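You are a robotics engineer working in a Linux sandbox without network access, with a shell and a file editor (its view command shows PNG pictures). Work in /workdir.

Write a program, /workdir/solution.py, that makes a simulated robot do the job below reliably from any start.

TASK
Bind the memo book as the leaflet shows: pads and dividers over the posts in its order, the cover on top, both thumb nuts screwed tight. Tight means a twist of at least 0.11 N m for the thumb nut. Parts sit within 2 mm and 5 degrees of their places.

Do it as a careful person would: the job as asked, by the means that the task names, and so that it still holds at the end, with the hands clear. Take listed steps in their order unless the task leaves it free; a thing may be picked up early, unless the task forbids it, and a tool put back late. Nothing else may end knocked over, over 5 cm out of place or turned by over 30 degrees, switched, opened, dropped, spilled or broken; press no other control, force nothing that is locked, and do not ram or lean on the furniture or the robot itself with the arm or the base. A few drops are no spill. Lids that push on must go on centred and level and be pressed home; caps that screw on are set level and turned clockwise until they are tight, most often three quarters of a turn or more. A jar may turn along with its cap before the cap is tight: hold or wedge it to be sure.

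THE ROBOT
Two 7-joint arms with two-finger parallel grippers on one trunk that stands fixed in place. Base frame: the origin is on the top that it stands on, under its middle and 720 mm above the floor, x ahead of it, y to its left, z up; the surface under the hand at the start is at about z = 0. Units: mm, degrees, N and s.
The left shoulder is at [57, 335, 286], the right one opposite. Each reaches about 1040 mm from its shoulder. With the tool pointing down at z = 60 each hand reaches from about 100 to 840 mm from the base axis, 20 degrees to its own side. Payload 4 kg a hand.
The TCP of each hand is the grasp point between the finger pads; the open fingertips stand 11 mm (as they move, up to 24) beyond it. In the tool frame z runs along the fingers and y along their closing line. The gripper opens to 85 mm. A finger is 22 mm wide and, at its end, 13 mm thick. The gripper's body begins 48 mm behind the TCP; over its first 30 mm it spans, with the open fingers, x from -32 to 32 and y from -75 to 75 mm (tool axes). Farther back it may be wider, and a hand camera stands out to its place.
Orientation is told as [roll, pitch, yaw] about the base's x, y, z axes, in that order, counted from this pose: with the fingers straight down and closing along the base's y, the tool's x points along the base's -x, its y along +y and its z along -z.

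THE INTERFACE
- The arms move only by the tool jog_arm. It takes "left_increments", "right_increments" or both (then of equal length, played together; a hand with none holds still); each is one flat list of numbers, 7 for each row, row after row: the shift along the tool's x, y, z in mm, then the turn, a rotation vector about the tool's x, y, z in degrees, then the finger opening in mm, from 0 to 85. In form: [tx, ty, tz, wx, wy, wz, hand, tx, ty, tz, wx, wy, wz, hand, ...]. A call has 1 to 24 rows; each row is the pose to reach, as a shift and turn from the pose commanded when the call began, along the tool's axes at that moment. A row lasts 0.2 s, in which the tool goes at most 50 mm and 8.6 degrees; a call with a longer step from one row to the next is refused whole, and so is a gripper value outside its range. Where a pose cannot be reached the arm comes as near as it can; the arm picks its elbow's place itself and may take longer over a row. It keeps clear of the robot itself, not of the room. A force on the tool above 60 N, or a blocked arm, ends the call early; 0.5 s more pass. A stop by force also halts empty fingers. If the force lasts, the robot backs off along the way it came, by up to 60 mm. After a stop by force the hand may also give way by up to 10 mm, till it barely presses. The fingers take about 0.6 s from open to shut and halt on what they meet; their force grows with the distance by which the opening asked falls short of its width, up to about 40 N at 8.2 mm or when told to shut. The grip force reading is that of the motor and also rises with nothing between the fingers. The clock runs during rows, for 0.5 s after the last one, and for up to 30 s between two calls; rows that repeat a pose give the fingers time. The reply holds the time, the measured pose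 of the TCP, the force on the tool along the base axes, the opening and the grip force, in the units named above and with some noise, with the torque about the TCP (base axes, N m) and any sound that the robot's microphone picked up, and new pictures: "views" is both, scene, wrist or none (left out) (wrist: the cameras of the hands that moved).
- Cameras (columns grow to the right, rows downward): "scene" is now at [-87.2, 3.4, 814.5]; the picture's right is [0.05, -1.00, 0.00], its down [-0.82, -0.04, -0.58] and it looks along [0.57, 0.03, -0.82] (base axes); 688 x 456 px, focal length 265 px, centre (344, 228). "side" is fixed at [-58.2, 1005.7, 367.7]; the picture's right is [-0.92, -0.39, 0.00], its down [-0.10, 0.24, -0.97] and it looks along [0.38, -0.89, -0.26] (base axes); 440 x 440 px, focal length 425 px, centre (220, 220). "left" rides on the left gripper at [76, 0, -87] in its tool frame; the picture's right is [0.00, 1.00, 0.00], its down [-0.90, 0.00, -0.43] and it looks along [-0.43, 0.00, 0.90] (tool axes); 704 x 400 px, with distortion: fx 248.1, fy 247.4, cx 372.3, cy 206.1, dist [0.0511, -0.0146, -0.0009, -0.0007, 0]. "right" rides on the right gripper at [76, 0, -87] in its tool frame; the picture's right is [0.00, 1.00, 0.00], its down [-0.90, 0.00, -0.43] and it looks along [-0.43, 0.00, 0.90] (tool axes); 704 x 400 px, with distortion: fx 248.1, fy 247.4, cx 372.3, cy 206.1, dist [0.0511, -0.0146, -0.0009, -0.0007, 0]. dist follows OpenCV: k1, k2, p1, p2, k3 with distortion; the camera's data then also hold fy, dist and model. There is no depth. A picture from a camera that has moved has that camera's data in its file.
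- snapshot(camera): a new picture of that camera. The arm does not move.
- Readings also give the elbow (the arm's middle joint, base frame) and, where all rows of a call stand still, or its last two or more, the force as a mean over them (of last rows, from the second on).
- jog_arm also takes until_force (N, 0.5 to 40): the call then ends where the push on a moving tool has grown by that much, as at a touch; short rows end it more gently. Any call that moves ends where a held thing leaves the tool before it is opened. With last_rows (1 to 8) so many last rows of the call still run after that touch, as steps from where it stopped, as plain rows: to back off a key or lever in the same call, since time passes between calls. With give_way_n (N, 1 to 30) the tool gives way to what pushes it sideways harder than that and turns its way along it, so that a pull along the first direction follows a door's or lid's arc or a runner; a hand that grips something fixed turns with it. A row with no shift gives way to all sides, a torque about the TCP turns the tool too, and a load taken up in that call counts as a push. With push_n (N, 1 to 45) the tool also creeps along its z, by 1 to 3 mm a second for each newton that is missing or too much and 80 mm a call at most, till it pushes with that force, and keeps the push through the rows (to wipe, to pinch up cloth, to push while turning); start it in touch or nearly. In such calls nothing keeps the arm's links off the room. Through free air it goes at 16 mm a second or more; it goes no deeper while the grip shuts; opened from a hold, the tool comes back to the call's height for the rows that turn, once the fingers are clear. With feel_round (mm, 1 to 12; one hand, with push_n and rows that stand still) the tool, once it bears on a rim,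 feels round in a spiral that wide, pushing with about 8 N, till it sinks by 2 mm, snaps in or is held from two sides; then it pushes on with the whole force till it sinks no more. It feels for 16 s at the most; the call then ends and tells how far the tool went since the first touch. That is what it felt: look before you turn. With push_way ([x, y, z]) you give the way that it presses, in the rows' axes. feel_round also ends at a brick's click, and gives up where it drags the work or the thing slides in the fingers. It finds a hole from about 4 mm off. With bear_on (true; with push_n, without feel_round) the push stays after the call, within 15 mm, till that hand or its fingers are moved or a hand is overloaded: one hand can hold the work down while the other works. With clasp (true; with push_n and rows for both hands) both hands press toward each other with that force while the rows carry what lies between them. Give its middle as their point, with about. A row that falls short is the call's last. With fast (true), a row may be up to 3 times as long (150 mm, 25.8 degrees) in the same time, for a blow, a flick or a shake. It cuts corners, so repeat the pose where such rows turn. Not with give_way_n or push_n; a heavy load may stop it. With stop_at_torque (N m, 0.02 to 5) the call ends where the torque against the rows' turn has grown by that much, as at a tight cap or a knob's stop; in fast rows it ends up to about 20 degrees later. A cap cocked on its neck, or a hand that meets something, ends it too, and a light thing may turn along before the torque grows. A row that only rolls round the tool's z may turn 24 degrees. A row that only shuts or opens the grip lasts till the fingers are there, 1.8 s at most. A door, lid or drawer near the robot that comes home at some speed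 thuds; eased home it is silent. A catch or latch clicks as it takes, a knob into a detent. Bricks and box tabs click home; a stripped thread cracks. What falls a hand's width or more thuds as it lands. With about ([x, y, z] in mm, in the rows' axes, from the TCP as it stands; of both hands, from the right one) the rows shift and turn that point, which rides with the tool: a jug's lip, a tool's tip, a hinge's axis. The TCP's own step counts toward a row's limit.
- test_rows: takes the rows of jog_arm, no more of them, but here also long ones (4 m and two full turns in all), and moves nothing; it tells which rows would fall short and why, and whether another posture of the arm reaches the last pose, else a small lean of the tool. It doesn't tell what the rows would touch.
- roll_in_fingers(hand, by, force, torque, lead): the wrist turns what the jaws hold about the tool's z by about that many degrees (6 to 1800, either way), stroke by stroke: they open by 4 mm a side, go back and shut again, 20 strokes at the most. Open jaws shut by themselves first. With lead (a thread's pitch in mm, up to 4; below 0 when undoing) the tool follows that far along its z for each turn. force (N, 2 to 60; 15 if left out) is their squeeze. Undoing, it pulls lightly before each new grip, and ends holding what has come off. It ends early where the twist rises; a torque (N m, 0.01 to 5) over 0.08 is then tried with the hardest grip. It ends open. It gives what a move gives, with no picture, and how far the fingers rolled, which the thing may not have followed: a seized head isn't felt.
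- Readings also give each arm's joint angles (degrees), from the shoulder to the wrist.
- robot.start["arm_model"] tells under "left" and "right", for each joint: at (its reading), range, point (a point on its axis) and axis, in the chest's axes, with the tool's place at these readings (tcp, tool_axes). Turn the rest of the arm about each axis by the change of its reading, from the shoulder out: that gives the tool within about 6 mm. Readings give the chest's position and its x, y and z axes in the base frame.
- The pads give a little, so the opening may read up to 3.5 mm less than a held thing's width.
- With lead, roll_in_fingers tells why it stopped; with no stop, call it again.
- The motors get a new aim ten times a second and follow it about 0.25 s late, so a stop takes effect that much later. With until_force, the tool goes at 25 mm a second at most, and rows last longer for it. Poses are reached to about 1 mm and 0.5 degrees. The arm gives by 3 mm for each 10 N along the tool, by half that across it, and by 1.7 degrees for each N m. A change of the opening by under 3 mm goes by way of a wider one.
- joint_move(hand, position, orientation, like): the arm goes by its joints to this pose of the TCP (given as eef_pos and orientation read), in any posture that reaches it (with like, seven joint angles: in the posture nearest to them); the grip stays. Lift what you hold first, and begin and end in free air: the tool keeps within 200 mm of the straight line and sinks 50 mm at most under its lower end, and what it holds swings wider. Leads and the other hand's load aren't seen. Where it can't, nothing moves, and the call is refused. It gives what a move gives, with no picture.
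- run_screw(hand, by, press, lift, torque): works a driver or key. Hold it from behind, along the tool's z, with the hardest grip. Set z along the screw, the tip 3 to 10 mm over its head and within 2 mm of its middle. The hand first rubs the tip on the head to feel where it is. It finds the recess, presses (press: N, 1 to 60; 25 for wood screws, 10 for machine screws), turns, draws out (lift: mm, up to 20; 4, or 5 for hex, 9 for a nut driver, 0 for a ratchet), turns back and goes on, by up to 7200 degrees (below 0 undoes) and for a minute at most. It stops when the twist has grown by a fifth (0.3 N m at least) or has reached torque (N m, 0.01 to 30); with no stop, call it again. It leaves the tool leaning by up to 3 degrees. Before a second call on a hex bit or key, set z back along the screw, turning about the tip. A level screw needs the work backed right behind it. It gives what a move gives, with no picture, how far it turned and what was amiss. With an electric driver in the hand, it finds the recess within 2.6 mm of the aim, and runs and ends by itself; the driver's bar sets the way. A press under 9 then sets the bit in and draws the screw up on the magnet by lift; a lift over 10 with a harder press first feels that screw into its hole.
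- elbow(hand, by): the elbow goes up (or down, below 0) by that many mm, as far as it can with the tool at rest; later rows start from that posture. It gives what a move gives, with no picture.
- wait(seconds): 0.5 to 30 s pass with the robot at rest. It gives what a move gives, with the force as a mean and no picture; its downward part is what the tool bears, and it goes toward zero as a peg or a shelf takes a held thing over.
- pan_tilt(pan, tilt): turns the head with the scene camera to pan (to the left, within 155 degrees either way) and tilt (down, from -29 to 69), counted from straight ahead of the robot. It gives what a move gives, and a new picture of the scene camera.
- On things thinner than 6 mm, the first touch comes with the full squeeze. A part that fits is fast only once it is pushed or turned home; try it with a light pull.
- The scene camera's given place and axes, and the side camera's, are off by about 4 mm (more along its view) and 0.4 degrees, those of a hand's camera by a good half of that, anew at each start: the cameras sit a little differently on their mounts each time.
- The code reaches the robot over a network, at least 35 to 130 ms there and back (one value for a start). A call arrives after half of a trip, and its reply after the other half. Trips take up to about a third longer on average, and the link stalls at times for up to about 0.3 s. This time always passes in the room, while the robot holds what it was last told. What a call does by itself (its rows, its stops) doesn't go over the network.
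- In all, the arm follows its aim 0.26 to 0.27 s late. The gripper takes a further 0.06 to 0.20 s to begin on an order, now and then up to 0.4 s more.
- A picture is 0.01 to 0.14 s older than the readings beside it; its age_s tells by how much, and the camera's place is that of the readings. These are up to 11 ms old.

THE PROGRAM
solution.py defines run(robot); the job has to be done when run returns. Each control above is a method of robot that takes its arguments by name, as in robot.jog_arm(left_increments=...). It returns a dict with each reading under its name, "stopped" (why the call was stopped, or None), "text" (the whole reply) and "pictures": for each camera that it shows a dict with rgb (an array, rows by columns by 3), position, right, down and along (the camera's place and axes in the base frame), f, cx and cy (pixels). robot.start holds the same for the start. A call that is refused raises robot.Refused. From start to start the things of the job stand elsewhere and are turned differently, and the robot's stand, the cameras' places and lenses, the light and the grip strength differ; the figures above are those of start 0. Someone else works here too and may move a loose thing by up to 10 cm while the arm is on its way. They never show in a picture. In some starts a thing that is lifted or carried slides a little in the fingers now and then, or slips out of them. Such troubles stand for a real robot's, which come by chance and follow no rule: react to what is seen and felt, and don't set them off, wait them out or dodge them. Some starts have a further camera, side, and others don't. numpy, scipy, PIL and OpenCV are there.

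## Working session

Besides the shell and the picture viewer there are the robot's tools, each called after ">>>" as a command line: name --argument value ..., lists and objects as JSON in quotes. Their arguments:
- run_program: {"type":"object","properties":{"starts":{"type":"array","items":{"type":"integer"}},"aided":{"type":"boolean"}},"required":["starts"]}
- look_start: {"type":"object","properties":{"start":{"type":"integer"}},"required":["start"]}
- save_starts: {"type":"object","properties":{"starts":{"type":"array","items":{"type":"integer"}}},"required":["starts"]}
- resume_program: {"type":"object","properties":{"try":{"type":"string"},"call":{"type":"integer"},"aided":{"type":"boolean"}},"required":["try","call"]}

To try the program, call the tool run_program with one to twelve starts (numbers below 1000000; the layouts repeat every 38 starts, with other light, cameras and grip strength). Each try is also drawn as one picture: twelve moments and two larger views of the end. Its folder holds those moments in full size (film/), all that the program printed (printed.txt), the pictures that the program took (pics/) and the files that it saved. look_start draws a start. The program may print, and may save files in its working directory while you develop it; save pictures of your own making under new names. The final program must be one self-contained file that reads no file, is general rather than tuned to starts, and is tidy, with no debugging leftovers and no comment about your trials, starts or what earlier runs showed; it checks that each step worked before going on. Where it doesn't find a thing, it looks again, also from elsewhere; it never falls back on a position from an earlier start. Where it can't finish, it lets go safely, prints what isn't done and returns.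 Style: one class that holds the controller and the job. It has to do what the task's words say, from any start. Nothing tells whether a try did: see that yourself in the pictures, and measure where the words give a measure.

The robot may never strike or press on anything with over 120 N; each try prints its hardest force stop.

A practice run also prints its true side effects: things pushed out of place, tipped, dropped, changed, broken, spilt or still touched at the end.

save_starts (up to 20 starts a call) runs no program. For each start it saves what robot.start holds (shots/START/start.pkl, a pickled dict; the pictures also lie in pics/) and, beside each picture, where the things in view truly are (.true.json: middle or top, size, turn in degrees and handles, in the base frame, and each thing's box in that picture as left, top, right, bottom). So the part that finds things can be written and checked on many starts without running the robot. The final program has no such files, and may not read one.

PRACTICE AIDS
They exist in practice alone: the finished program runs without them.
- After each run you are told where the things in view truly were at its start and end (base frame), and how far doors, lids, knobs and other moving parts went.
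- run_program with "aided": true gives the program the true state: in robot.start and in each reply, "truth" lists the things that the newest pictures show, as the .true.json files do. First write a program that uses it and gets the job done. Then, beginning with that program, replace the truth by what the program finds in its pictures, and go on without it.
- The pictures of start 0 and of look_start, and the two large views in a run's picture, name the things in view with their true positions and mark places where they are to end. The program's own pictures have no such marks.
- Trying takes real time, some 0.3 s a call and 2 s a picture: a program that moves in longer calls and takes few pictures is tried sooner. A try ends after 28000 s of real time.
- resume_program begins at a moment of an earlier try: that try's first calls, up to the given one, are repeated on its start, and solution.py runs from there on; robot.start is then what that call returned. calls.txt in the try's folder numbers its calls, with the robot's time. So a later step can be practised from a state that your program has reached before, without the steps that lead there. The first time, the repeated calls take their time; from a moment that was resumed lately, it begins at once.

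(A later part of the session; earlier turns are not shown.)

```bash
cd /workdir; cat dev/parts/d_fit.py dev/parts/f_leaflet.py
```

```text
def hand_mask(view):
    """Pixels that the camera's own hand does not hide."""
    free = np.full(view.rgb.shape[:2], 255, np.uint8)
    if view.opening is not None:
        half, tip = view.opening / 2, fingertip(view.opening)
        for sign in (-1, 1):
            finger = grid((-11.5, 11.5), (half, half + 10), (tip + 0.5, tip - 40))
            links = grid((-20, 20), (half - 2, half + 24), (tip - 40, tip - 46))
            knuckle = grid((-22, 22), (25, 75), (-48,))
            for part in (finger, np.vstack([finger[1::2], links]), np.vstack([links, knuckle])):
                corners = project(view, apply(view.tool, part * [1, sign, 1]))
                cv2.fillConvexPoly(free, cv2.convexHull(corners.round().astype(np.int32)), 0)
        free[-26:] = 0
    return cv2.erode(free, np.ones((5, 5), np.uint8), borderValue=0)


def tint_of(colours):
    """Colours without their brightness: red against blue, and green against both."""
    red, green, blue = np.moveaxis(np.log(np.asarray(colours, np.float32) + 8), -1, 0)
    return np.stack([0.707 * (red - blue), 0.816 * (green - (red + blue) / 2)], -1)


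def prepare(view):
    """Adds what the searches need to a view: slopes, colours against the grey of the table, and the hand's mask."""
    view.image = cv2.GaussianBlur(view.rgb.astype(np.float32), (0, 0), 0.5)
    view.slopes = [cv2.Sobel(view.image, cv2.CV_32F, *order, scale=1 / 8) for order in ((1, 0), (0, 1))]
    view.free, view.likeness = hand_mask(view), {}
    tint, light = tint_of(view.image), np.log(view.image.max(-1) + 8)
    rows, columns = np.mgrid[0:light.shape[0]:6, 0:light.shape[1]:6]
    usable = view.free[::6, ::6] > 0
    near = usable & (np.abs(on_level(view, np.dstack([columns, rows]), 0)[..., 0] - 230) < 240)
    usable = near if near.sum() > 300 else usable
    tints, lights, grey = tint[::6, ::6][usable], light[::6, ::6][usable], np.zeros(2)
    for spread in (0.2, 0.1, 0.05, 0.03, 0.03):
        weights = np.exp(-((tints - grey) ** 2).sum(1) / 2 / spread ** 2) * np.where(lights < 5.47, 1, 0.1) + 1e-12
        grey = weights @ tints / weights.sum()
    view.tint = tint - grey.astype(np.float32)
    view.light = light - np.float32(np.average(lights, weights=weights))
    return view


def ramp(value, low, high):
    return np.clip((value - low) / (high - low), 0, 1)


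def colour_match(tint, light, name):
    hue, spread, weakest, strongest, darkest, lightest = COLOURS[name]
    cosine, sine = float(np.cos(np.radians(hue))), float(np.sin(np.radians(hue)))
    along, aside = tint[..., 0] * cosine + tint[..., 1] * sine, np.abs(tint[..., 1] * cosine - tint[..., 0] * sine)
    return (ramp(along, 0.6 * weakest, 1.4 * weakest) * ramp(along, 1.15 * strongest, 0.9 * strongest)
            * ramp(along * float(np.tan(np.radians(spread))) - aside, -0.03, 0.0)
            * ramp(light, darkest - 0.1, darkest + 0.1) * ramp(light, lightest + 0.1, lightest - 0.1))


def likeness(view, name):
    """How much each pixel looks like a material; 'pad' is any pad's colour, also where it is bleached to white."""
    if name not in view.likeness:
        if name == "pad":
            white = np.maximum(ramp(view.light, 0.1, 0.28), ramp(view.light, 0.08, 0.17) * ramp(view.image.max(-1), 200, 228))
            white *= ramp(np.linalg.norm(view.tint, axis=-1), 0.2, 0.1)
            match = np.max([white] + [colour_match(view.tint, view.light, pad) for pad in PADS], axis=0)
        else:
            match = np.max([colour_match(view.tint, view.light, shade) for shade in COLOURS if shade.endswith(name)], axis=0)
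        pattern = np.ones((9, 9) if name == "cover" else (1, 1), np.uint8)
        view.likeness[name] = cv2.morphologyEx(match.astype(np.float32), cv2.MORPH_CLOSE, pattern)
    return view.likeness[name]


# ------------------------------------------------------------------------------------------------ fitting outlines
# An outline is an array of points on edges. A row holds the place, the normals of the two faces that meet there and
# a kind: the upper or lower rim of a slab, a hole or print in its face, or an edge that shows only as a silhouette.

UPPER, LOWER, MARK, SILHOUETTE = range(4)


def edge_rows(places, first, second, kind):
    return np.hstack([*np.broadcast_arrays(places, first, second), np.full((len(places), 1), kind)])


def circle(count, phase=0.0):
    angles = (np.arange(count) + phase) * 2 * np.pi / count
    return np.c_[np.cos(angles), np.sin(angles), np.zeros(count)]


def slab_outline(size, centre=(0, 0, 0), spacing=5.0):
    half, parts = np.array(size) / 2, []
    for axis, sign in itertools.product((0, 1), (-1, 1)):
        outward, along = np.eye(3)[axis] * sign, np.eye(3)[1 - axis]
        places = centre + outward * half + np.outer(np.linspace(-1, 1, int(size[1 - axis] / spacing)) * (half[1 - axis] - 3), along)
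        parts += [edge_rows(places + UP * half, UP, outward, UPPER), edge_rows(places - UP * half, -UP, outward, LOWER)]
    return np.vstack(parts)


def turned_outline(profile, centre=(0, 0, 0), spacing=4.0):
    """The silhouette of an upright round thing, from the radii and heights of its side, lowest first."""
    radii, heights = np.array(profile, float).T
    slopes = [np.arctan2(r0 - r1, z1 - z0) for r0, r1, z0, z1 in zip(radii, radii[1:], heights, heights[1:])]
    faces, parts = [-np.pi / 2, *slopes, np.pi / 2], []

    def normals(slope, phase=0.0):
        return circle(24, phase) * np.cos(slope) + UP * np.sin(slope)

    for index, (radius, z) in enumerate(profile):
        parts.append(edge_rows(centre + circle(24) * radius + UP * z, normals(faces[index]), normals(faces[index + 1]), SILHOUETTE))
        for level in np.arange(z + 1, heights[index + 1] - 0.9, spacing) if index < len(slopes) else []:
            places = centre + circle(24) * np.interp(level, heights, radii) + UP * level
            parts.append(edge_rows(places, normals(slopes[index], -0.5), normals(slopes[index], 0.5), SILHOUETTE))
    return np.vstack(parts)


def sheet_outline(name):
    """A sheet's rim and holes, with a divider's tab or the cover's label."""
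    length, _, height = SHEET_SIZE[name]
    parts = [slab_outline(SHEET_SIZE[name])]
    if name in DIVIDERS:
        tab = slab_outline((13, 18, height), (length / 2 + 6.5, TAB_PLACE[name], 0), 3.5)
        parts = [parts[0][(parts[0][:, 6] < 0.5) | (np.abs(parts[0][:, 1] - TAB_PLACE[name]) > 10)], tab[tab[:, 6] > -0.5]]
    if name == "cover":
        label = slab_outline((57, 24, height), (0, -8.5, 0))[:, :9]
        parts.append(edge_rows(*np.hsplit(label[label[:, 5] > 0], 3), MARK))
    holes = [edge_rows(np.r_[hole, height / 2] + circle(10) * HOLE_RADIUS, UP, -circle(10), MARK) for hole in HOLES]
    return np.vstack(parts + holes)


def post_outline(lowest):
    """Both posts in the book's frame, as far as they stand above a height."""
    top = POST_TOP - BOOK_FACE
    profile = [(POST_RADIUS, min(lowest + 3, top - 7)), (POST_RADIUS, top - 6), (TIP_RADIUS, top)]
    return np.vstack([turned_outline(profile, np.r_[hole, 0], 3.0)[24:] for hole in HOLES])


SHEET_OUTLINES = {name: sheet_outline(name) for name in SHEET_SIZE}
NUT_OUTLINE = turned_outline([(8.7, -7.5), (NUT_RADIUS, -5.3), (NUT_RADIUS, 5.3), (8.7, 7.5)], spacing=2.5)
BACK_COVER = slab_outline((120, 58, 0))
HALF_TURN = frame(rotation=turn(UP * 180))


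def is_hidden(view, points, solids):
    """Whether boxes stand between the camera and points."""
    hidden = np.zeros(points.shape[:-1], bool)
    for pose, half in solids:
        eye, ends = (apply(inverse(pose), p) for p in (camera_pose(view)[:3, 3], points))
        reach = 1 / np.where(ends == eye, 1e-9, ends - eye)
        first, second = (-half - [1, 1, 0] - eye) * reach, (half + [1, 1, 0] - eye) * reach
        enter, leave = np.minimum(first, second).max(-1), np.maximum(first, second).min(-1)
        hidden |= (enter < leave) & (enter < 0.998) & (leave > 0)
    return hidden


def find_edges(view, outline, pose, reach, material=None, cover=()):
    """Looks across the visible edges of an outline for steps in the picture."""
    to_eye = apply(inverse(pose), camera_pose(view)[:3, 3]) - outline[:, :3]
    first, second = ((to_eye * outline[:, part]).sum(1) > 0 for part in (slice(3, 6), slice(6, 9)))
    edges = outline[np.where(outline[:, 9] == SILHOUETTE, first != second, first | second)]
    points, kind, tangent = edges[:, :3], edges[:, 9], unit(np.cross(edges[:, 3:6], edges[:, 6:9]))
    outward = edges[:, 6:9] + edges[:, 3:6] * (kind == SILHOUETTE)[:, None]
    pixels, beside, beyond = project(view, apply(pose, [points, points + tangent, points + outward]))
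    along = unit(beside - pixels)
    across = along[:, ::-1] * [1, -1]
    across *= np.sign(((beyond - pixels) * across).sum(1))[:, None]
    offsets = np.arange(-reach, reach + 0.1, 0.5 if reach < 7 else 1.0)
    track = pixels[:, None] + offsets[:, None] * across[:, None]
    slopes = np.stack([sample(slope, track) for slope in view.slopes], -1)
    step, slant = (np.linalg.norm((slopes * way[:, None, None]).sum(-1), axis=-1) for way in (across, along))
    peak = step >= ndimage.maximum_filter1d(step, 3, axis=1, mode="constant", cval=1e9)
    strength = np.maximum(step - slant - 1.0, 0)
    weights = peak * strength / (strength + 7) * (sample(view.free, track, False) > 0)
    if material:
        inside, outside = (sample(likeness(view, material), track + shift * across[:, None]) for shift in (-2.5, 2.5))
        fitting = 0.1 + 0.9 * inside * (1 - 0.65 * outside)
        weights *= np.choose(kind.astype(int)[:, None], [fitting, *np.maximum(fitting, [0.35 * (1 - outside), 1 + 0 * inside, 0.5 * (1 - outside)])])
    weights[(kind == MARK)[:, None] & (np.abs(offsets) > 4)] = 0
    seen = (sample(view.free, pixels[:, None], False)[:, 0] > 0) & ~is_hidden(view, apply(pose, points), cover)
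    return SimpleNamespace(view=view, points=points[seen], pixels=pixels[seen], across=across[seen], offsets=offsets,
                           weights=weights[seen], kind=kind[seen], in_view=seen.mean() if len(seen) else 0.0)


def settle(found, jacobian, leeway, gone):
    """The step that lays an outline on the steps found beside it, trusting near ones more and more."""
    weights, offsets = np.vstack([edges.weights for edges in found]), found[0].offsets
    step, stiffness = np.zeros(len(leeway)), 1 / np.maximum(leeway, 1e-3) ** 2
    for spread in np.geomspace(offsets[-1] / 2, offsets[-1] / 5, 6):
        shares = weights * np.exp(-((offsets - (jacobian @ step)[:, None]) / spread) ** 2 / 2)
        total = shares.sum(1) + 1e-9
        trusted = jacobian.T * (total / (total + 0.15)) / spread ** 2
        step = np.linalg.solve(trusted @ jacobian + np.diag(stiffness), trusted @ (shares @ offsets / total) - stiffness * gone)
    return step


NUDGES = np.array([step_pose(step) for step in np.eye(6) * 0.05])


def slopes_of(edges, poses, cameras=None):
    """How far the edges move across themselves per unit of each nudge of the thing or of the camera."""
    moved = [project(edges.view, apply(pose, edges.points), camera) for pose, camera in zip(poses, cameras or [None] * 6)]
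    return ((np.array(moved) - edges.pixels) * edges.across).sum(-1).T / 0.05


def step_between(start, pose):
    gone = inverse(start) @ pose
    return np.r_[gone[:3, 3], turn_vector(gone[:3, :3])]


def fit_outline(views, outline, pose, leeway, reaches, material=None, cover=()):
    """Moves a pose till the outline lies on edges in all views; leeway is the expected error of its six values."""
    start = pose
    for reach in reaches:
        found = [find_edges(view, outline, pose, reach, material, cover) for view in views]
        jacobian = np.vstack([slopes_of(edges, pose @ NUDGES) for edges in found])
        pose = pose @ step_pose(settle(found, jacobian, np.array(leeway, float), step_between(start, pose)))
    return pose


def fit_mount(views, outline, pose, mount, leeway, reaches, cover):
    """Like fit_outline for the back cover, but also finds how the camera truly sits on its hand."""
    start, stated = pose, mount
    for view in views:
        view.mount = mount
    for reach in reaches:
        found = [find_edges(view, outline, pose, reach, "crimson", cover) for view in views]
        jacobian = np.vstack([np.hstack([slopes_of(edges, pose @ NUDGES),
                                         slopes_of(edges, [pose] * 6, list(camera_pose(edges.view) @ NUDGES))]) for edges in found])
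        step = settle(found, jacobian, np.r_[leeway, 2, 2, 4, 0.2, 0.2, 0.2], np.r_[step_between(start, pose), step_between(stated, mount)])
        pose, mount = pose @ step_pose(step[:6]), mount @ step_pose(step[6:])
        for view in views:
            view.mount = mount
    return pose, mount


def support(views, outline, pose, material=None, cover=()):
    """The shares of an outline's rim and of its marks that lie on edges, and how many times it is in view."""
    found = [find_edges(view, outline, pose, 2.5, material, cover) for view in views]
    hit = np.concatenate([np.minimum((edges.weights * np.exp(-(edges.offsets / 1.3) ** 4)).max(1, initial=0) / 0.25, 1)
                          for edges in found])
    marks = np.concatenate([edges.kind for edges in found]) == MARK
    return SimpleNamespace(rim=hit[~marks].sum() / ((~marks).sum() + 5), marks=hit[marks].sum() / (marks.sum() + 2),
                           in_view=sum(edges.in_view for edges in found))


# ---------------------------------------------------------------------------------------------- reading the leaflet
# The leaflet's frame lies in the middle of its lower edge. It shows one step in each cell of a 4 x 3 grid, with the
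# part that is added drawn above the others; steps 2 to 8 add the pads and dividers.

CARD_LEAN = frame(rotation=turn([0, 40, 0]))


def leaflet_points(cells, spots):
    """Points on the leaflet, for spots in cells that are told from a cell's upper left corner in shares of its size."""
    corners = np.array([divmod(cell, 4)[::-1] for cell in cells])
    across, down = np.moveaxis(corners[:, None] + np.asarray(spots), -1, 0)
    return apply(CARD_LEAN, np.stack([0 * across, 202 - 101 * across, 270 - 87.5 * down], -1))


def darkness(view, size):
    """How much darker the picture is than its surroundings, in its darkest colour."""
    paper = cv2.morphologyEx(view.image, cv2.MORPH_CLOSE, np.ones((size, size), np.uint8))
    return (1 - (view.image + 5) / (paper + 5)).max(-1).astype(np.float32)


def find_leaflet(view, bench):
    """The leaflet's pose behind the book, from its grid of drawings, and how clearly that grid shows."""
    scale = view.lens[0, 0] / np.linalg.norm(camera_pose(view)[:3, 3] - apply(bench, [275, 0, 115]))
    ink, lines = np.minimum(darkness(view, int(70 * scale) | 1) / 0.3, 1), darkness(view, max(int(8 * scale), 5) | 1)
    drawn = leaflet_points(range(12), grid((0.38, 0.5, 0.62), (0.42, 0.68)))
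    blank = leaflet_points(range(12), [(0.42, 0.17), (0.55, 0.12), (0.08, 0.5), (0.93, 0.4), (0.1, 0.92), (0.3, 0.94)])
    ruled = leaflet_points(range(12), [(u, 0) for u in (0.3, 0.45, 0.6)] + [(0, u) for u in (0.45, 0.65, 0.85)]
                           + [(u, 1) for u in (0.2, 0.5, 0.8)] + [(1, u) for u in (0.35, 0.55, 0.85)])

    def poses_of(steps):
        return np.array([bench @ frame((x, y, 0), turn(UP * yaw)) for x, y, yaw in steps])

    def mean_at(image, poses, points, unseen):
        pixels = project(view, np.einsum("nij,kj->nki", poses[:, :3, :3], points.reshape(-1, 3)) + poses[:, None, :3, 3])
        return np.where(sample(view.free, pixels, False) > 0, sample(image, pixels), unseen).mean(1)

    def clearness(poses):
        return mean_at(ink, poses, drawn, 0.3) - mean_at(ink, poses, blank, 0.3)

    steps = grid(np.arange(120, 250, 6), np.arange(-120, 121, 6), np.arange(-12, 13, 4))
    best = steps[clearness(poses_of(steps)).argmax()]
    poses = poses_of(best + grid(np.arange(-9, 10, 1.5), np.arange(-7.5, 8, 1.5), np.arange(-3, 3.1, 0.5)))
    pose = poses[(clearness(poses) + 4 * mean_at(lines, poses, ruled, 0)).argmax()]
    return SimpleNamespace(pose=pose, score=clearness(pose[None])[0])


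def read_steps(view, leaflet):
    """For steps 2 to 8, how well the added part's colour suits each page; a row of zeros where it is not seen."""
    part = leaflet_points(range(1, 8), [(0.5 + u, 0.42 + 0.28 * u + v) for u in np.linspace(-0.14, 0.14, 5) for v in (-0.03, 0, 0.03)])
    blank = leaflet_points(range(1, 8), [(0.35, 0.13), (0.5, 0.15), (0.62, 0.18), (0.08, 0.92), (0.25, 0.93)])
    pixels = [project(view, apply(leaflet, points)) for points in (part, blank)]
    tint = np.median(sample(view.tint, pixels[0]), axis=1) - np.median(sample(view.tint, pixels[1]), axis=1)
    seen = np.all([(sample(view.free, where, False) > 0).mean(1) > 0.7 for where in pixels], axis=0)
    hues, spreads = np.array([PRINTED_HUES[name] for name in PAGES]).T
    return (seen * ramp(np.linalg.norm(tint, axis=1), 0.06, 0.14))[:, None] \
        * np.exp(-(wrap(heading(tint.T)[:, None] - hues) / spreads) ** 2 / 2)


def order_of(evidence):
    """The pages in the order that the evidence of read_steps tells, or None while a step is in doubt."""
    steps, pages = linear_sum_assignment(-evidence)
    if (evidence[steps, pages] < 0.4).any() or (evidence.argmax(1) != pages).any():
        return None
    return [PAGES[page] for page in pages]
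```

```bash
cd /workdir; cat dev/parts/e_find.py
```

```text
# -------------------------------------------------------------------------------------------------- finding things

CELL = 3.0


def plan_of(views, material, centre, radius, z, cover=()):
    """A plan of where a material is seen on a level, nearer pictures counting more, and of what is seen at all."""
    steps = np.arange(-radius, radius + 1, CELL)
    points = np.dstack([*np.meshgrid(centre[0] + steps, centre[1] + steps), np.full((len(steps),) * 2, z)])
    total, weight = np.zeros(points.shape[:2]), np.zeros(points.shape[:2])
    for view in views:
        pixels = project(view, points)
        seen = (sample(view.free, pixels, False) > 0) & ~is_hidden(view, points, cover)
        share = seen * (300 / np.linalg.norm(points - camera_pose(view)[:3, 3], axis=-1)) ** 4
        total, weight = total + share * sample(likeness(view, material), pixels), weight + share
    return SimpleNamespace(points=points, value=(total / (weight + 1e-3)).astype(np.float32), seen=weight > 2e-3)


def rectangles_on(plan, size, yaws, count, least, spacing=30.0):
    """The best places for a rectangle that is filled with a plan's material and stands out from what is round it."""
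    reach = int(np.hypot(*size[:2]) / 2 / CELL) + 4
    offsets = np.dstack(np.mgrid[-reach:reach + 1, -reach:reach + 1][::-1]) * CELL
    scores = []
    for yaw in yaws:
        beyond = (np.abs(offsets @ turn(UP * yaw)[:2, :2]) - np.array(size[:2]) / 2).max(-1)
        inside, border = ramp(beyond, 0, -4), ramp(beyond, 0, 3) * ramp(beyond, 12, 8)
        kernel = (inside / inside.sum() - 0.8 * border / border.sum()).astype(np.float32)
        scores.append(cv2.filter2D(plan.value, -1, kernel, borderType=cv2.BORDER_CONSTANT))
    best, which, found = np.max(scores, axis=0), np.argmax(scores, axis=0), []
    while len(found) < count and best.max() > least:
        cell = np.unravel_index(best.argmax(), best.shape)
        found.append(SimpleNamespace(pose=frame(plan.points[cell], turn(UP * yaws[which[cell]])), fill=float(best[cell])))
        best[np.linalg.norm(plan.points - plan.points[cell], axis=-1) < spacing] = 0
    return found


def views_of(views, point, most=3):
    """The nearest views that show a point."""
    showing = [view for view in views if sample(view.free, project(view, [[point]]), False)[0, 0]]
    return sorted(showing, key=lambda view: np.linalg.norm(camera_pose(view)[:3, 3] - point))[:most]


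def face_points(name, inset=4.0):
    length, width, height = SHEET_SIZE[name]
    return grid(np.linspace(-1, 1, 15) * (length / 2 - inset), np.linspace(-1, 1, 7) * (width / 2 - inset), [height / 2])


def seen_values(views, points, image_of, cover=()):
    """The values that the views show at those points that are not hidden from them."""
    values = []
    for view in views:
        pixels = project(view, points)[:, None]
        values.append(sample(image_of(view), pixels)[(sample(view.free, pixels, False)[:, 0] > 0)
                                                     & ~is_hidden(view, points, cover), 0])
    return np.concatenate(values)


def material_of(name):
    return "pad" if name in PADS else name


def contrast(views, pose, first, second, cover):
    """How much two patches of a sheet's face differ in colour, or None where one of them is hidden."""
    gaps = []
    for view in views:
        colours = [seen_values([view], apply(pose, patch), lambda seen: seen.image, cover) for patch in (first, second)]
        if min(len(colour) for colour in colours) > 2:
            gaps.append(np.linalg.norm(np.median(colours[0], axis=0) - np.median(colours[1], axis=0)))
    return np.mean(gaps) if gaps else None


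def judge_sheet(views, name, pose, cover=()):
    """A sheet at a pose, with a score up to 1 for how well its edges, colour, tab and label agree with the views."""
    material, top = material_of(name), [SHEET_SIZE[name][2] / 2]
    edges = support(views, SHEET_OUTLINES[name], pose, material, cover)
    face = seen_values(views, apply(pose, face_points(name)), lambda view: likeness(view, material), cover)
    score = (0.75 * edges.rim + 0.25 * edges.marks) * ramp(face.sum() / (len(face) + 3), 0.1, 0.6) * ramp(edges.in_view, 0.05, 0.5)
    label = contrast(views, pose, grid((-24, -12, 12, 24), (-1, -16), top), grid((-45, -35, 35, 45), (0, -10, -20), top), cover)
    if label is not None and name not in DIVIDERS:
        score *= 1 - 0.5 * (ramp(label, 45, 20) if name == "cover" else ramp(label, 60, 100))
    tab = grid((63, 66, 69), TAB_PLACE.get(name, TAB_PLACE["orange"]) + np.array([-4, 4]), top)
    step = contrast(views, pose, tab, tab - [14, 0, 0], cover)
    if step is not None and name != "cover":
        score *= 1 - (0.3 * ramp(step, 35, 70) if name in DIVIDERS else 0.25 * ramp(step, 18, 8))
    return SimpleNamespace(name=name, pose=pose, score=float(score), in_view=edges.in_view,
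                           open_share=len(face) / (len(views) * len(face_points(name))))


def fit_sheet(views, name, guesses, cover=(), leeway=(12, 12, 10, 15, 8, 12), reaches=(13, 7, 4, 2.5)):
    """The best pose of a sheet that can be reached from some guesses; its holes tell which way round it lies."""
    plain, material, fits = slab_outline(SHEET_SIZE[name]), material_of(name), []
    for guess in guesses:
        pose = fit_outline(views, plain, guess, leeway, reaches[:-1], material, cover)
        for way in (pose, pose @ HALF_TURN):
            way = fit_outline(views, SHEET_OUTLINES[name], way, leeway, reaches[-1:], material, cover)
            fits.append(judge_sheet(views, name, way, cover))
        if max(fit.score for fit in fits) > 0.87:
            break
    return max(fits, key=lambda fit: fit.score)


def leanings(pose, name):
    """Guesses at how a sheet may lie that was seen on a plan."""
    if name in DIVIDERS:
        ways = ((0, 4, 0, 0), (-14, 4, 0, 0), (14, 4, 0, 0), (0, -14, 0, 0), (0, -3, 20, 0), (0, -3, -20, 0))
    else:
        ways = ((0, -3, 0, 0), (0, 6, 0, 0), (0, 0, 25, 0), (0, 0, -25, 0), (0, -11, 0, 0), (0, 0, 0, 11), (0, 0, 0, -11))
    return [pose @ frame((x, 0, z), turn([roll, pitch, 0])) for x, z, roll, pitch in ways]


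def colour_votes(views, sheet, cover=()):
    """Evidence for each name; the walls of a pad's holes keep their hue where the light bleaches its face."""
    walls = np.vstack([np.r_[hole, 1.0] + circle(8) * radius for hole in HOLES for radius in (1.0, 2.2)])
    votes = np.zeros(len(SHEET_SIZE))
    for points, weight in ((face_points(sheet.name), 1.0), (walls, 0.5)):
        tints = seen_values(views, apply(sheet.pose, points), lambda view: view.tint, cover)
        strength = ramp(np.linalg.norm(tints, axis=1), 0.05, 0.15)
        for index, (hue, spread) in enumerate(SHEET_HUES[name] for name in SHEET_SIZE):
            votes[index] += weight * (strength * np.exp(-(wrap(heading(tints.T) - hue) / spread) ** 2)).sum() / len(points)
    return votes


def sheet_box(sheet):
    return box(sheet.pose, SHEET_SIZE[sheet.name])


def same_place(first, second):
    along = abs(first[:3, 0] @ second[:3, 0])
    return np.linalg.norm((first - second)[:2, 3]) < 22 and along > 0.93


def best_fit(sighting):
    return max(sighting.fits.values(), key=lambda fit: fit.score)


def may_be(sighting, material, pose):
    """Whether a fit may show the same sheet as a sighting; in some light a pad looks like the orange or the cover."""
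    return any(same_place(fit.pose, pose) and (kind == material or {material, kind} in ({"pad", "orange"}, {"pad", "cover"}))
               for kind, fit in sighting.fits.items())


def find_sheets(views, names, known, centre, radius, cover, skip):
    """Sightings of sheets round a place, each with its fits as the materials that it might be of and colour votes."""
    sightings = []
    for name in {material_of(name): name for name in sorted(names, key=lambda name: name in DIVIDERS)}.values():
        material = material_of(name)
        plan = plan_of(views, material, centre, radius + 60, centre[2], cover)
        plan.value[skip(plan.points)] = 0
        guesses = [[sheet.pose] for sheet in known if material_of(sheet.name) == material]
        guesses += [leanings(guess.pose, name) for guess in rectangles_on(
            plan, SHEET_SIZE[name], np.arange(0, 180, 6), 8 if name in PADS else 3, 0.05 if name in DIVIDERS else 0.15)]
        tops = [best_fit(seen) for seen in sightings if name in DIVIDERS]
        for poses in guesses:
            place, near = poses[0][:3, 3], views_of(views, poses[0][:3, 3])
            sure = [seen.fits[material] for seen in sightings if material in seen.fits and seen.fits[material].score > 0.84]
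            if not near or np.linalg.norm((place - centre)[:2]) > radius * 1.42 \
                    or any(box_distance(place * [1, 1, 0] + UP * fit.pose[2, 3], sheet_box(fit)) < 3 for fit in sure):
                continue
            above = [*cover, *(sheet_box(top) for top in tops if top.name not in DIVIDERS and top.score > 0.6
                               and not (same_place(top.pose, poses[0]) and material == "orange"))]
            fit = fit_sheet(near, name, poses, above)
            if fit.score < 0.4 or not -8 < fit.pose[2, 3] < max(centre[2], 15) + 30 or skip(fit.pose[:3, 3]):
                continue
            seen = next((seen for seen in sightings if may_be(seen, material, fit.pose)), None)
            if seen is None:
                sightings.append(SimpleNamespace(fits={material: fit}, votes=colour_votes(near, fit, above), views=views))
            elif material not in seen.fits or fit.score > seen.fits[material].score:
                seen.fits[material] = fit
    return sightings


def merge_sightings(known, sightings, views, centre, radius, cover):
    """Known sheets as new sightings confirm them; those that should show in the views but don't lose their credit."""
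    merged, left = [], list(sightings)
    for sheet in known:
        rim = apply(sheet.pose, face_points(sheet.name, 0))
        framed = len(seen_values(views, rim, lambda view: view.light, cover)) > 0.9 * len(rim) \
            and np.linalg.norm((sheet.pose[:3, 3] - centre)[:2]) < radius
        twins = [index for index, seen in enumerate(left) if may_be(seen, material_of(sheet.name), sheet.pose)]
        if twins:
            twin = left.pop(twins[0])
            better = twin if best_fit(twin).score > sheet.score - 0.25 * framed else sheet
            merged.append(SimpleNamespace(fits=better.fits, views=better.views, votes=0.6 * sheet.votes + twin.votes))
        else:
            fits = {kind: SimpleNamespace(**{**vars(fit), "score": fit.score * (0.55 if framed else 1)}) for kind, fit in sheet.fits.items()}
            merged.append(SimpleNamespace(fits=fits, views=sheet.views, votes=sheet.votes))
    return merged + left


def name_sheets(sightings, names):
    """Gives each name to the sighting that suits it best, all at once."""
    gain = np.zeros((len(sightings), len(names)))
    for (row, seen), (column, name) in itertools.product(enumerate(sightings), enumerate(names)):
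        if material_of(name) in seen.fits:
            share = seen.votes[list(SHEET_SIZE).index(name)] / (seen.votes.max() + 0.15)
            gain[row, column] = seen.fits[material_of(name)].score * (0.4 + 0.6 * share)
    sheets = {}
    for row, column in zip(*linear_sum_assignment(-gain)):
        if gain[row, column] > 0.3:
            fit = sightings[row].fits[material_of(names[column])]
            sheets[names[column]] = SimpleNamespace(**{**vars(fit), **vars(sightings[row]), "name": names[column]})
    return sheets


def fit_slab(views, size, guess, cover):
    """How well a level wooden board fits near a pose, and where; its ends are often hidden, so it is tried along its length."""
    outline, fits = slab_outline(size, spacing=7.0), []
    for x in (0, -1, 1, -2, 2):
        pose = fit_outline(views, outline, guess @ frame((x * size[0] / 16, 0, 0)), (15, 10, 0, 0, 0, 5), (14, 7, 4, 2.5), "wood", cover)
        fits.append((support(views, outline, pose, "wood", cover).rim - 0.02 * abs(x), pose))
    return max(fits, key=lambda fit: fit[0])


def find_slabs(views, size, yaw, centre, radius, count, cover):
    """Level wooden boards of a size, as fit_slab tells them."""
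    plan = plan_of(views, "wood", centre, radius, size[2], cover)
    plan.value[~plan.seen] = 0.35
    guesses = [shifted(guess.pose, -UP * size[2] / 2) for guess in rectangles_on(plan, size, np.arange(-30, 31, 3) + yaw, count, 0.25, size[0] * 0.7)]
    return [fit_slab(views_of(views, guess[:3, 3], 4) or views, size, guess, cover) for guess in guesses]


def cap_evidence(views, pose, cover):
    """Above zero where a nut's z points to its plain cap, below zero where it points to its bore."""
    def roughness(view):
        return np.hypot(*view.slopes)[..., :2].mean(-1) / (view.image[..., :2].mean(-1) + 20)

    evidence = 0.0
    for view, end in itertools.product(views, (1, -1)):
        if end * unit(camera_pose(view)[:3, 3] - pose[:3, 3]) @ pose[:3, 2] > 0.3:
            middle = np.vstack([circle(8) * radius for radius in (1.5, 3)]) + UP * end * NUT_HEIGHT / 2
            values = seen_values([view], apply(pose, middle), roughness, cover)
            evidence += end * np.clip((0.068 - values.mean()) / 0.03, -1, 1) if len(values) == len(middle) else 0
    return evidence


def fit_nut(views, pose, cover=(), reaches=(10, 5, 2.5)):
    """A nut near a pose, standing or lying as that is; its frame lies in its middle, with z toward its cap."""
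    standing = tilt_of(pose[:3, 2]) < 45
    pose = fit_outline(views, NUT_OUTLINE, pose, (8, 8, 0.3, 0, 0, 0) if standing else (0.3, 8, 8, 20, 0, 0), reaches, "brass", cover)
    return SimpleNamespace(name="nut", pose=pose, standing=standing, score=support(views, NUT_OUTLINE, pose, "brass", cover).rim)


def right_way_round(views, pose, cover):
    return pose @ frame(rotation=turn([180, 0, 0])) if cap_evidence(views, pose, cover) < -0.3 else pose


def find_nuts(views, centre, radius, cover, skip, ground):
    """Thumb nuts round a place, the clearest first."""
    plan, nuts = plan_of(views, "brass", centre, radius, 10.0, cover), []
    plan.value[skip(plan.points)] = 0
    for guess in rectangles_on(plan, (20, 20), [0], 5, 0.12, 22):
        near, foot = views_of(views, guess.pose[:3, 3]), guess.pose[:3, 3] * [1, 1, 0]
        starts = [start for level in ground(foot) for start in (
            frame(foot + UP * (level + NUT_HEIGHT / 2)),
            *(frame(foot + UP * (level + NUT_RADIUS), turn(UP * yaw) @ turn([0, 90, 0])) for yaw in range(0, 180, 30)))]
        if near:
            nut = max((fit_nut(near, start, cover) for start in starts), key=lambda fit: fit.score + 0.05 * fit.standing)
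            nut.pose, nut.score, nut.views = right_way_round(near, nut.pose, cover), nut.score * ramp(guess.fill, 0.05, 0.3), views
            nuts.append(nut)
    return sorted((nut for nut in nuts if nut.score > 0.5), key=lambda nut: -nut.score)


def jig_boxes(book):
    """The walls, the bed and the ears of the jig that holds the back cover."""
    parts = [((x * 63, 0, -2), (4, 68, 12)) for x in (-1, 1)] + [((x * 46.5, y * 32, -2), (37, 4, 12)) for x in (-1, 1) for y in (-1, 1)] \
        + [((0, 0, -5.5), (130, 68, 5)), ((0, 0, -4), (172, 22, 8))]
    return [box(book @ frame(place), size) for place, size in parts]


def book_walls(book):
    return [(pose, half - [1, 1, 0]) for pose, half in jig_boxes(book)[:6]]


def find_book(views):
    """The back cover: a plain crimson slab with two posts on it."""
    best = SimpleNamespace(score=0.0)
    for view in views:
        plan = plan_of([view], "crimson", (330, 0), 720, BOOK_FACE)
        for guess in rectangles_on(plan, (116, 54), np.arange(-120, -59, 6), 3, 0.45):
            pose = fit_outline([view], BACK_COVER, guess.pose, (10, 10, 0, 0, 0, 8), (6, 4, 2.5), "crimson")
            near = views_of(views, pose[:3, 3])
            inside = seen_values(near or [view], apply(pose, face_points("cover", 8)), lambda seen: likeness(seen, "crimson"))
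            beside = seen_values([view], apply(pose, grid((-110, 0, 110), (-55, 55), [0])), lambda seen: np.linalg.norm(seen.tint, axis=-1))
            score = support([view], BACK_COVER, pose, "crimson").rim * guess.fill * inside.sum() / (len(inside) + 3) \
                * (0.5 + 0.5 * (beside < 0.06).sum() / 6)
            if score > best.score:
                best = SimpleNamespace(pose=pose, score=score)
    return best


def calibrate_on_book(views, book, leeway):
    """The book's pose and the camera's place on its hand, from views that are shifted and turned against each other."""
    stated, posts, fits = views[0].mount, post_outline(0), []
    book = fit_outline(views, BACK_COVER, book, np.array(leeway) * 2, (24, 12), "crimson")
    book = max((book, book @ HALF_TURN), key=lambda pose: support(
        views, posts, fit_outline(views, posts, pose, (4, 4, 3, 0, 0, 2), (8, 4, 2.5))).rim)
    for depth in (0, -3.5, 3.5):
        pose, mount = book, stated @ frame((0, 0, depth))
        for outline, reaches in ((BACK_COVER, (8, 5)), (np.vstack([BACK_COVER, posts]), (4, 2.5)), (posts, (2.5, 2.5))):
            pose, mount = fit_mount(views, outline, pose, mount, leeway, reaches, book_walls(pose))
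        fits.append(SimpleNamespace(book=pose, mount=mount, score=support(views, posts, pose).rim))
    return max(fits, key=lambda fit: fit.score)
```

```bash
cd /workdir; cat dev/parts/n_world.py; head -40 runs/022_start52/log.txt | cut -c1-260
```

```text
    # ---------------------------------------------------------------------------------------- what is on the bench

    def stack_top(self):
        return BOOK_FACE + sum(SHEET_SIZE[name][2] for name in self.bound)

    def on_post(self, post, bottom):
        """The pose of a nut on a post, with its underside at a height."""
        return self.book @ frame((*HOLES[post], bottom - BOOK_FACE + NUT_HEIGHT / 2))

    def on_posts(self, name, bottom):
        """The pose of a sheet on the posts, with its underside at a height."""
        return self.book @ frame((0, 0, bottom - BOOK_FACE + SHEET_SIZE[name][2] / 2))

    def book_boxes(self):
        """Boxes for the back cover with what is bound on it, its tabs and its nuts."""
        top = self.stack_top()
        tabs = [box(self.book @ frame((65.5, TAB_PLACE[name], top / 2 - BOOK_FACE)), (13, 18, top)) for name in self.bound if name in DIVIDERS]
        return [box(self.book @ frame((0, 0, top / 2 - BOOK_FACE)), (120, 58, top)), *tabs,
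                *(box(self.on_post(post, top), (22, 22, 26)) for post in self.started)]

    def loose_things(self):
        return [*self.sheets.values(), *self.nuts]

    def solids(self, but=(), book=True):
        """Boxes for all that lies on the table."""
        posts = [box(self.book @ frame((*hole, POST_TOP / 2 - BOOK_FACE)), (5, 5, POST_TOP)) for hole in HOLES]
        things = [thing for thing in self.boards + self.loose_things() if not any(thing is other for other in but)]
        return jig_boxes(self.book) + (posts + self.book_boxes() if book else []) + [solid for thing in things for solid in boxes_of(thing)]

    def off_the_bench(self, points):
        x, y, _ = np.moveaxis(apply(inverse(self.bench), points), -1, 0)
        return (x < -350) | (x > 440) | (y < -620) | (y > 515)

    def over_book(self, points, length=128, width=66):
        return (np.abs(apply(inverse(self.book), points)[..., :2]) < [length / 2, width / 2]).all(-1)

    def take_in(self, views, place, radius):
        """Updates what is known of the loose things and the boards round a place."""
        at_book = radius < 300 and self.over_book(place, 150, 110)
        centre = np.r_[place[:2], max(place[2], self.stack_top() + 4) if at_book else 15.0]
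        names, cover = [name for name in SHEET_SIZE if name not in self.bound], self.cards() + self.book_boxes()

        def skip(points):
            return self.off_the_bench(points) | (self.over_book(points) & (not at_book))

        known = list(self.sheets.values())
        sightings = find_sheets(views, names, known, centre, radius, cover, skip)
        self.sheets = name_sheets(merge_sightings(known, sightings, views, centre, radius, cover), names)
        cover += [sheet_box(sheet) for sheet in self.sheets.values()]
        self.track_boards(views, centre, radius, cover)
        self.track_nuts(views, centre, radius, cover, skip)

    def track_boards(self, views, centre, radius, cover):
        for name, size, yaw, count in (("rest", REST_SIZE, 0, 2), ("nut board", NUT_BOARD_SIZE, 90, 1)):
            known = [board for board in self.boards if board.name == name]
            for board in known:
                if box_distance(centre, box(board.pose, size)) < radius:
                    score, pose = fit_slab(views_of(views, board.pose[:3, 3], 4) or views, size, board.pose, cover)
                    board.pose = pose if score > 0.5 else board.pose
            if len(known) < count and radius > 300:
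                around = (centre, radius) if name == "rest" else (apply(self.bench, [110, 0, 0]), 130)
                found = [pose for score, pose in find_slabs(views, size, yaw, *around, count, cover) if score > 0.35]
                self.boards += [SimpleNamespace(name=name, pose=pose) for pose in found
                                if all(pose_gap(pose, board.pose)[0] > 120 for board in known)]

    def track_nuts(self, views, centre, radius, cover, skip):
        def levels(foot):
            return {0.0, float(height_at(height_map(self.solids(but=self.nuts), foot, 2), foot))}

        found = find_nuts(views, centre, radius, cover, skip, levels)
        for nut in self.nuts:
            place = nut.pose[:3, 3]
            if np.abs(place - centre)[:2].max() < radius - 20 and len(seen_values(views, place[None], lambda view: view.light, cover)):
                nut.score *= 0.6
        kept = [nut for nut in self.nuts if nut.score > 0.35 and all(pose_gap(nut.pose, new.pose)[0] > 18 for new in found)]
        self.nuts = sorted(kept + found, key=lambda nut: -nut.score)[:len(HOLES) - len(self.started)]

    # ---------------------------------------------------------------------------------------------- looking round

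    def place_book(self, pose):
        """The jig is fixed to the bench, so the book's place tells where the bench and the room round it are."""
        self.book, self.bench = pose, frame(pose[:3, 3] * [1, 1, 0])
        self.parking = {hand: self.parking_place(hand) for hand in HANDS}

    def find_the_book(self):
        for pan in (0, -40, 40, None):
            book = find_book([self.view(camera) for camera in ("scene", *HANDS)])
            if book.score > 0.45:
                return self.place_book(book.pose)
            if pan is not None:
                for hand in HANDS:
                    self.park(hand)
                self.call("pan_tilt", pan=pan, tilt=58)
        raise RuntimeError("the back cover with the posts was not found")

    def calibrate(self, hand, leeway):
        """Measures the book and the camera's place on a hand together; tells whether that worked."""
        now = yaw_and_lean(self.pose(hand))[0]
        for yaws in ((90, -90), (180, 0), (135, -45)):
            views = [view for yaw in sorted(yaws, key=lambda yaw: abs(wrap(yaw - now)))
                     for view in self.look_at(hand, self.book[:3, 3] + UP * 10, 185, (65, -65), yaw)]
            if not views:
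                return False
            fit = calibrate_on_book(views, self.book, leeway)
            if fit.score > 0.6:
                self.place_book(fit.book)
                self.mounts[hand] = fit.mount
                return True
        return False

    def read_leaflet(self):
        """Finds the leaflet and returns the pages in its order."""
        middle, evidence = apply(self.bench, [275, 0, 115]), 0
        for distance, yaw, aside in ((330, 0, 0), (400, 0, 60), (380, 30, -60), (380, -30, 0)):
            for view in self.look_with_either(middle + [0, aside, 0], distance, (0,), yaw):
                leaflet = find_leaflet(view, self.bench)
                if leaflet.score > 0.45:
                    self.leaflet, evidence = leaflet.pose, evidence + read_steps(view, leaflet.pose)
                    if order_of(evidence):
                        return order_of(evidence)
        raise RuntimeError("the leaflet could not be read")

    def survey_views(self, hand):
        """Pictures from high up of a hand's half of the bench."""
        side = SIDE[hand]
        spots = (((150, 300), 0), ((-40, 30), 180 - 90 * side), ((-110, 300), 180))
        return [view for (x, y), yaw in spots for view in self.look_at(hand, apply(self.bench, [x, y * side, 0]), 360, (0,), yaw)]

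    def all_found(self):
        return len(self.sheets) + len(self.bound) == len(SHEET_SIZE) and len(self.nuts) + len(self.started) == len(HOLES)

    def sweep(self, found):
        """Looks over the bench closely, part by part, till something is found."""
        spots = [(x, y * side) for side in (SIDE[self.active], -SIDE[self.active])
                 for x, y in ((-150, 70), (40, 110), (290, 330), (60, 360), (-170, 340))]
        for spot in spots:
            if found():
                return
            place = apply(self.bench, [*spot, 0])
            views = self.look_with_either(place, 290, (70, -70))
            if views:
                self.take_in(views, place, 220)

    def search(self, name):
        """Looks for a thing round the place where it last was, then all over the bench."""
        place = self.last_places.get(name)
        for turned in () if place is None else (0, 90):
            views = self.look_with_either(place * [1, 1, 0], 290, (70, -70), yaw_and_lean(self.pose(self.active))[0] + turned)
            for centre in (place * [1, 1, 0], self.book[:3, 3]) if views else ():
                if self.wanted(name) is None and np.linalg.norm((centre - place)[:2]) < 250:
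                    self.take_in(views, centre, 220)
            if self.wanted(name) is not None:
                return
        self.sweep(lambda: self.wanted(name) is not None)

    def wanted(self, name):
        if name == "nut":
            return max(self.nuts, key=lambda nut: (nut.pose[2, 2] > 0.7, nut.views is self.close_views, nut.score), default=None)
        return self.sheets.get(name)

    def inspect(self, thing, grasp, turned):
        """Takes a close look at a thing and at what lies round it, with the hand that is to take it."""
        place = thing.pose[:3, 3]
        yaw = (heading(thing.pose[:3, 0]) if grasp is None else yaw_and_lean(grasp.tool)[0]) + turned
        self.close_views = self.look_with_either(place, 200, (55, -55), yaw, first=grasp and grasp.hand)
        if self.close_views:
            self.take_in(self.close_views, place, 160)

    def measure_posts(self, view):
        """Follows the back cover, which has a little play in its jig."""
        posts = post_outline(self.stack_top() - BOOK_FACE)
        posts = posts[[not any(np.linalg.norm(point[:2] - HOLES[post]) < 9 for post in self.started) for point in posts]]
        pose = fit_outline([view], posts, self.book, (1, 1, 0, 0, 0, 0.5), (4, 2.5, 2.5))
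        if support([view], posts, pose).rim > 0.55 and pose_gap(pose, self.book)[0] < 2.5:
            self.book = self.book @ step_pose(0.7 * step_between(self.book, pose))
  19.7  =calibrate left (9, 9, 0, 0, 0, 3) -> True (289.7,-320.0,8.0 y-90 t0.0) mount[ 74.6  -2.7 -86.2]
  33.2  =read_leaflet -> ['pink', 'orange', 'yellow', 'teal', 'green', 'purple', 'blue'] (487.7,-321.5,0.0 y0 t0.0)
  82.0  =calibrate right (0.7, 0.7, 0, 0, 0, 0.5) -> True (290.3,-319.9,8.0 y-90 t0.0) mount[ 76.   -1.3 -87.2]
 100.6  =take_in 6items [ 290.3 -319.9    0. ] 480 -> None yellow(230.4,-589.1,21.1 y-122 t8.9)s0.88 pink(313.4,-136.9,23.5 y-31 t1.5)s0.79 green(138.6,-141.8,23.2 y-104 t1.7)s0.92 blue(71.2,-662.9,18.8 y-46 t33.1)s0.87 cover(471.6,-13.1,4.5 y166 t7.2)s0.91 or
 100.6  sweep all_found
 100.6  bring pink thread
 100.6   next move[pink(313.4,-136.9,23.5 y-31 t1.5) s0.79 book=True ['l1.5', 'l2.1', 'r3.6', 'r3.9'] grasp[l<311.2,-135.5,41.2 y149 t9> c1.5 u-3 p10 r-0 o69 b8.4]] 11.2s
 135.3   =take_in 2items [ 313.4 -136.9   23.5] 160 -> None pink(313.5,-137.1,23.6 y-31 t1.8)s0.93 err[ 0.5 -0.1  0.6]y0t1 green(138.3,-141.5,22.5 y-104 t0.3)s0.93 err[ 0.3 -0.5  0.5]y-0t0 orange(244.0,-118.4,20.0 y-82 t0.4)s0.93 err[-0.1  0.2  1.1]y-0t0 nut(1
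 135.3   next move[pink(313.5,-137.1,23.6 y-31 t1.8) s0.93 book=True ['l0.9', 'l1.9', 'r4.0', 'r4.3'] grasp[l<311.4,-135.4,41.1 y150 t9> c0.9 u-3 p10 r-0 o69 b8.4]] 10.1s
 135.3   pick move[pink(313.5,-137.1,23.6 y-31 t1.8) s0.93 book=True ['l0.9', 'l1.9', 'r4.0', 'r4.3'] grasp[l<311.4,-135.4,41.1 y150 t9> c0.9 u-3 p10 r-0 o69 b8.4]]
 150.1     fit pink(313.7,-136.9,23.7 y-31 t1.9) s0.92  err[0.7 0.1 0.7]y0t1
 150.1    =still_there pink(313.6,-137.0,23.6 y-31 t2.1) s0.93 view -> True  err[ 0.6 -0.   0.6]y0t1
 162.4    =creep left <311.6,-135.2,41.0 y150 t9> 3.5 10 -> True <312.6,-134.6,42.1 y150 t9> F[-0.3  0.7  0.5] w68.9
 163.5    =reach_down left <311.6,-135.2,41.0 y150 t9> 69.0 -> True <312.1,-136.2,39.8 y149 t9> F[ 0.5 -0.1  0.2] w68.9
 165.4    =set_opening left 47.0 -> True <312.1,-136.2,39.9 y149 t9> F[-0.3 -0.1  0.8] w56.0
 167.8    =creep left <312.1,-136.2,71.9 y149 t9> 15 0 -> True <311.9,-136.7,72.0 y149 t9> F[ 0.2 -0.4 -1.7] w56.0
 169.2    =still_held -> True grip[-0.8 -0.6 16.5] p9.8 r-0.4 fit0.89 err[0.3 0.1 0.3]y0t1
 169.2   =pick -> True 
 169.2   thread
 172.1    =still_held -> True grip[-0.8 -0.8 16.8] p10.5 r-0.1 fit0.88 err[ 0.4 -0.3 -0.1]y0t-0
 178.1    =creep left <288.6,-318.6,70.6 y90 t11> 4.5 20 -> True <289.1,-317.2,71.1 y90 t11> F[ 0.  -0.1 -0.5] w56.0
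 181.3    =creep left <289.1,-317.2,30.1 y90 t11> 4.5 4 -> True <288.5,-318.9,29.7 y90 t11> F[ 1.5 -0.7  0. ] w56.0
 181.3    =slide_down 9.5 -> True bottom 9.1
 182.5    =set_opening left 67.0 -> True <287.7,-318.5,29.0 y90 t10> F[ 0.5  0.  -0.3] w66.7
 184.1    lies_bound left pink
 186.0      fit pink(288.9,-320.1,12.8 y-90 t0.4) s0.88  err[-0.1 -0.1  0.8]y0t0
 186.0     =measure_posts view -> None (289.8,-320.0,8.0 y-90 t0.0)
 186.0    =lies_bound -> True 
 186.0   =thread -> True 
 186.0  bring orange thread
 186.0   next move[orange(244.0,-118.4,20.0 y-82 t0.4) s0.93 book=True ['l0.9', 'l2.7', 'r4.4', 'r4.5'] grasp[l<243.6,-115.6,34.8 y98 t10> c0.9 u-3 p10 r-0 o69 b6.6]] 11.7s
 201.6   =take_in 2items [ 244.  -118.4   20. ] 160 -> None green(138.6,-141.6,22.7 y-104 t0.5)s0.87 err[ 0.6 -0.6  0.7]y-0t0 orange(243.8,-118.2,18.9 y-82 t0.8)s0.96 err[ 0.7  0.3 -0.2]y-0t1
 201.6   next move[orange(243.8,-118.2,18.9 y-82 t0.8) s0.96 book=True ['l0.9', 'l2.6', 'r4.4', 'r4.5'] grasp[l<243.4,-115.5,34.8 y98 t10> c0.9 u-3 p10 r-0 o69 b6.6]] 12.3s
 201.6   pick move[orange(243.8,-118.2,18.9 y-82 t0.8) s0.96 book=True ['l0.9', 'l2.6', 'r4.4', 'r4.5'] grasp[l<243.4,-115.5,34.8 y98 t10> c0.9 u-3 p10 r-0 o69 b6.6]]
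 219.1     fit orange(244.1,-118.4,19.7 y-82 t2.0) s0.93  err[1.  0.1 0.7]y-0t2
 219.1    =still_there orange(243.9,-118.3,19.0 y-82 t0.8) s0.96 view -> True  err[ 0.7  0.3 -0. ]y-0t1
 232.5    =creep left <243.5,-115.5,34.8 y98 t10> 3.5 10 -> True <242.8,-114.8,34.7 y98 t10> F[ 0.2 -1.  -0.5] w68.8
 233.5    =reach_down left <243.5,-115.5,34.8 y98 t10> 69.0 -> True <244.1,-116.0,35.0 y98 t10> F[-0.3 -0.1  0.7] w68.8
 234.9    =set_opening left 47.0 -> True <244.0,-116.2,35.1 y98 t10> F[-0.2  0.   0.5] w55.9
 237.3    =creep left <244.0,-116.2,67.1 y98 t10> 15 0 -> True <242.5,-116.6,66.7 y98 t10> F[-0.6  0.7  0.6] w55.9
```

```bash
cd /workdir; grep -nE "measure_posts|lies_bound ->|=thread|bring|!|slide_down|shove|set_down" runs/022_start52/log.txt | cut -c1-200 | head -120
```

```text
6: 100.6  bring pink thread
23: 181.3    =slide_down 9.5 -> True bottom 9.1
27: 186.0     =measure_posts view -> None (289.8,-320.0,8.0 y-90 t0.0)
28: 186.0    =lies_bound -> True 
29: 186.0   =thread -> True 
30: 186.0  bring orange thread
47: 250.5    =slide_down 17.4 -> True bottom 17.1
51: 254.8     =measure_posts view -> None (289.8,-319.3,8.0 y-90 t0.0)
52: 254.8    =lies_bound -> True 
53: 254.8   =thread -> True 
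54: 254.8  bring yellow thread
68: 314.0   set_down
88: 397.4    =slide_down 18.7 -> True bottom 18.6
92: 401.7     =measure_posts view -> None (289.8,-319.3,8.0 y-90 t0.0)
93: 401.7    =lies_bound -> True 
94: 401.7   =thread -> True 
95: 401.7  bring teal thread
109: 464.3   set_down
129: 532.5    =slide_down 26.9 -> True bottom 27.7
133: 536.6     =measure_posts view -> None (289.5,-319.1,8.0 y-90 t0.0)
134: 536.6    =lies_bound -> True 
135: 536.6   =thread -> True 
136: 536.6  bring green thread
154: 588.4    =slide_down 29.3 -> True bottom 32.5
158: 592.6     =measure_posts view -> None (290.5,-320.1,8.0 y-90 t0.0)
159: 592.6    =lies_bound -> True 
160: 592.6   =thread -> True 
161: 592.6  bring purple thread
174: 626.3   set_down
193: 710.7   set_down
228: 799.1    =slide_down 37.1 -> True bottom 37.7
236: 819.1     =measure_posts view -> None (290.1,-320.4,8.0 y-90 t0.0)
237: 819.1    =lies_bound -> True 
238: 819.1   =thread -> True 
239: 819.1  bring blue thread
243: 842.4   ! joint_move right
259: 887.1    =slide_down 38.5 -> True bottom 39.2
263: 891.5     =measure_posts view -> None (289.9,-320.3,8.0 y-90 t0.0)
264: 891.5    =lies_bound -> True 
265: 891.5   =thread -> True 
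266: 891.5  bring cover thread
283: 954.0    =slide_down 48.0 -> True bottom 48.0
287: 969.1     =measure_posts view -> None (290.2,-320.5,8.0 y-90 t0.0)
288: 969.1    =lies_bound -> True 
289: 969.1   =thread -> True 
290: 969.1  bring nut start_nut
311:1204.1   ! roll_in_fingers the twist at the wrist rose to the torque asked for  334.0
314:1205.8  bring nut start_nut
339:1291.6    set_down
368:1380.3    set_down
397:1469.6    set_down
426:1557.0    set_down
455:1647.2    set_down
484:1738.5    set_down
513:1828.4    set_down
532:1895.9    ! roll_in_fingers the grip shut on nothing  240.0
562:1990.9    set_down
589:2095.8    ! roll_in_fingers the grip shut on nothing  240.0
```

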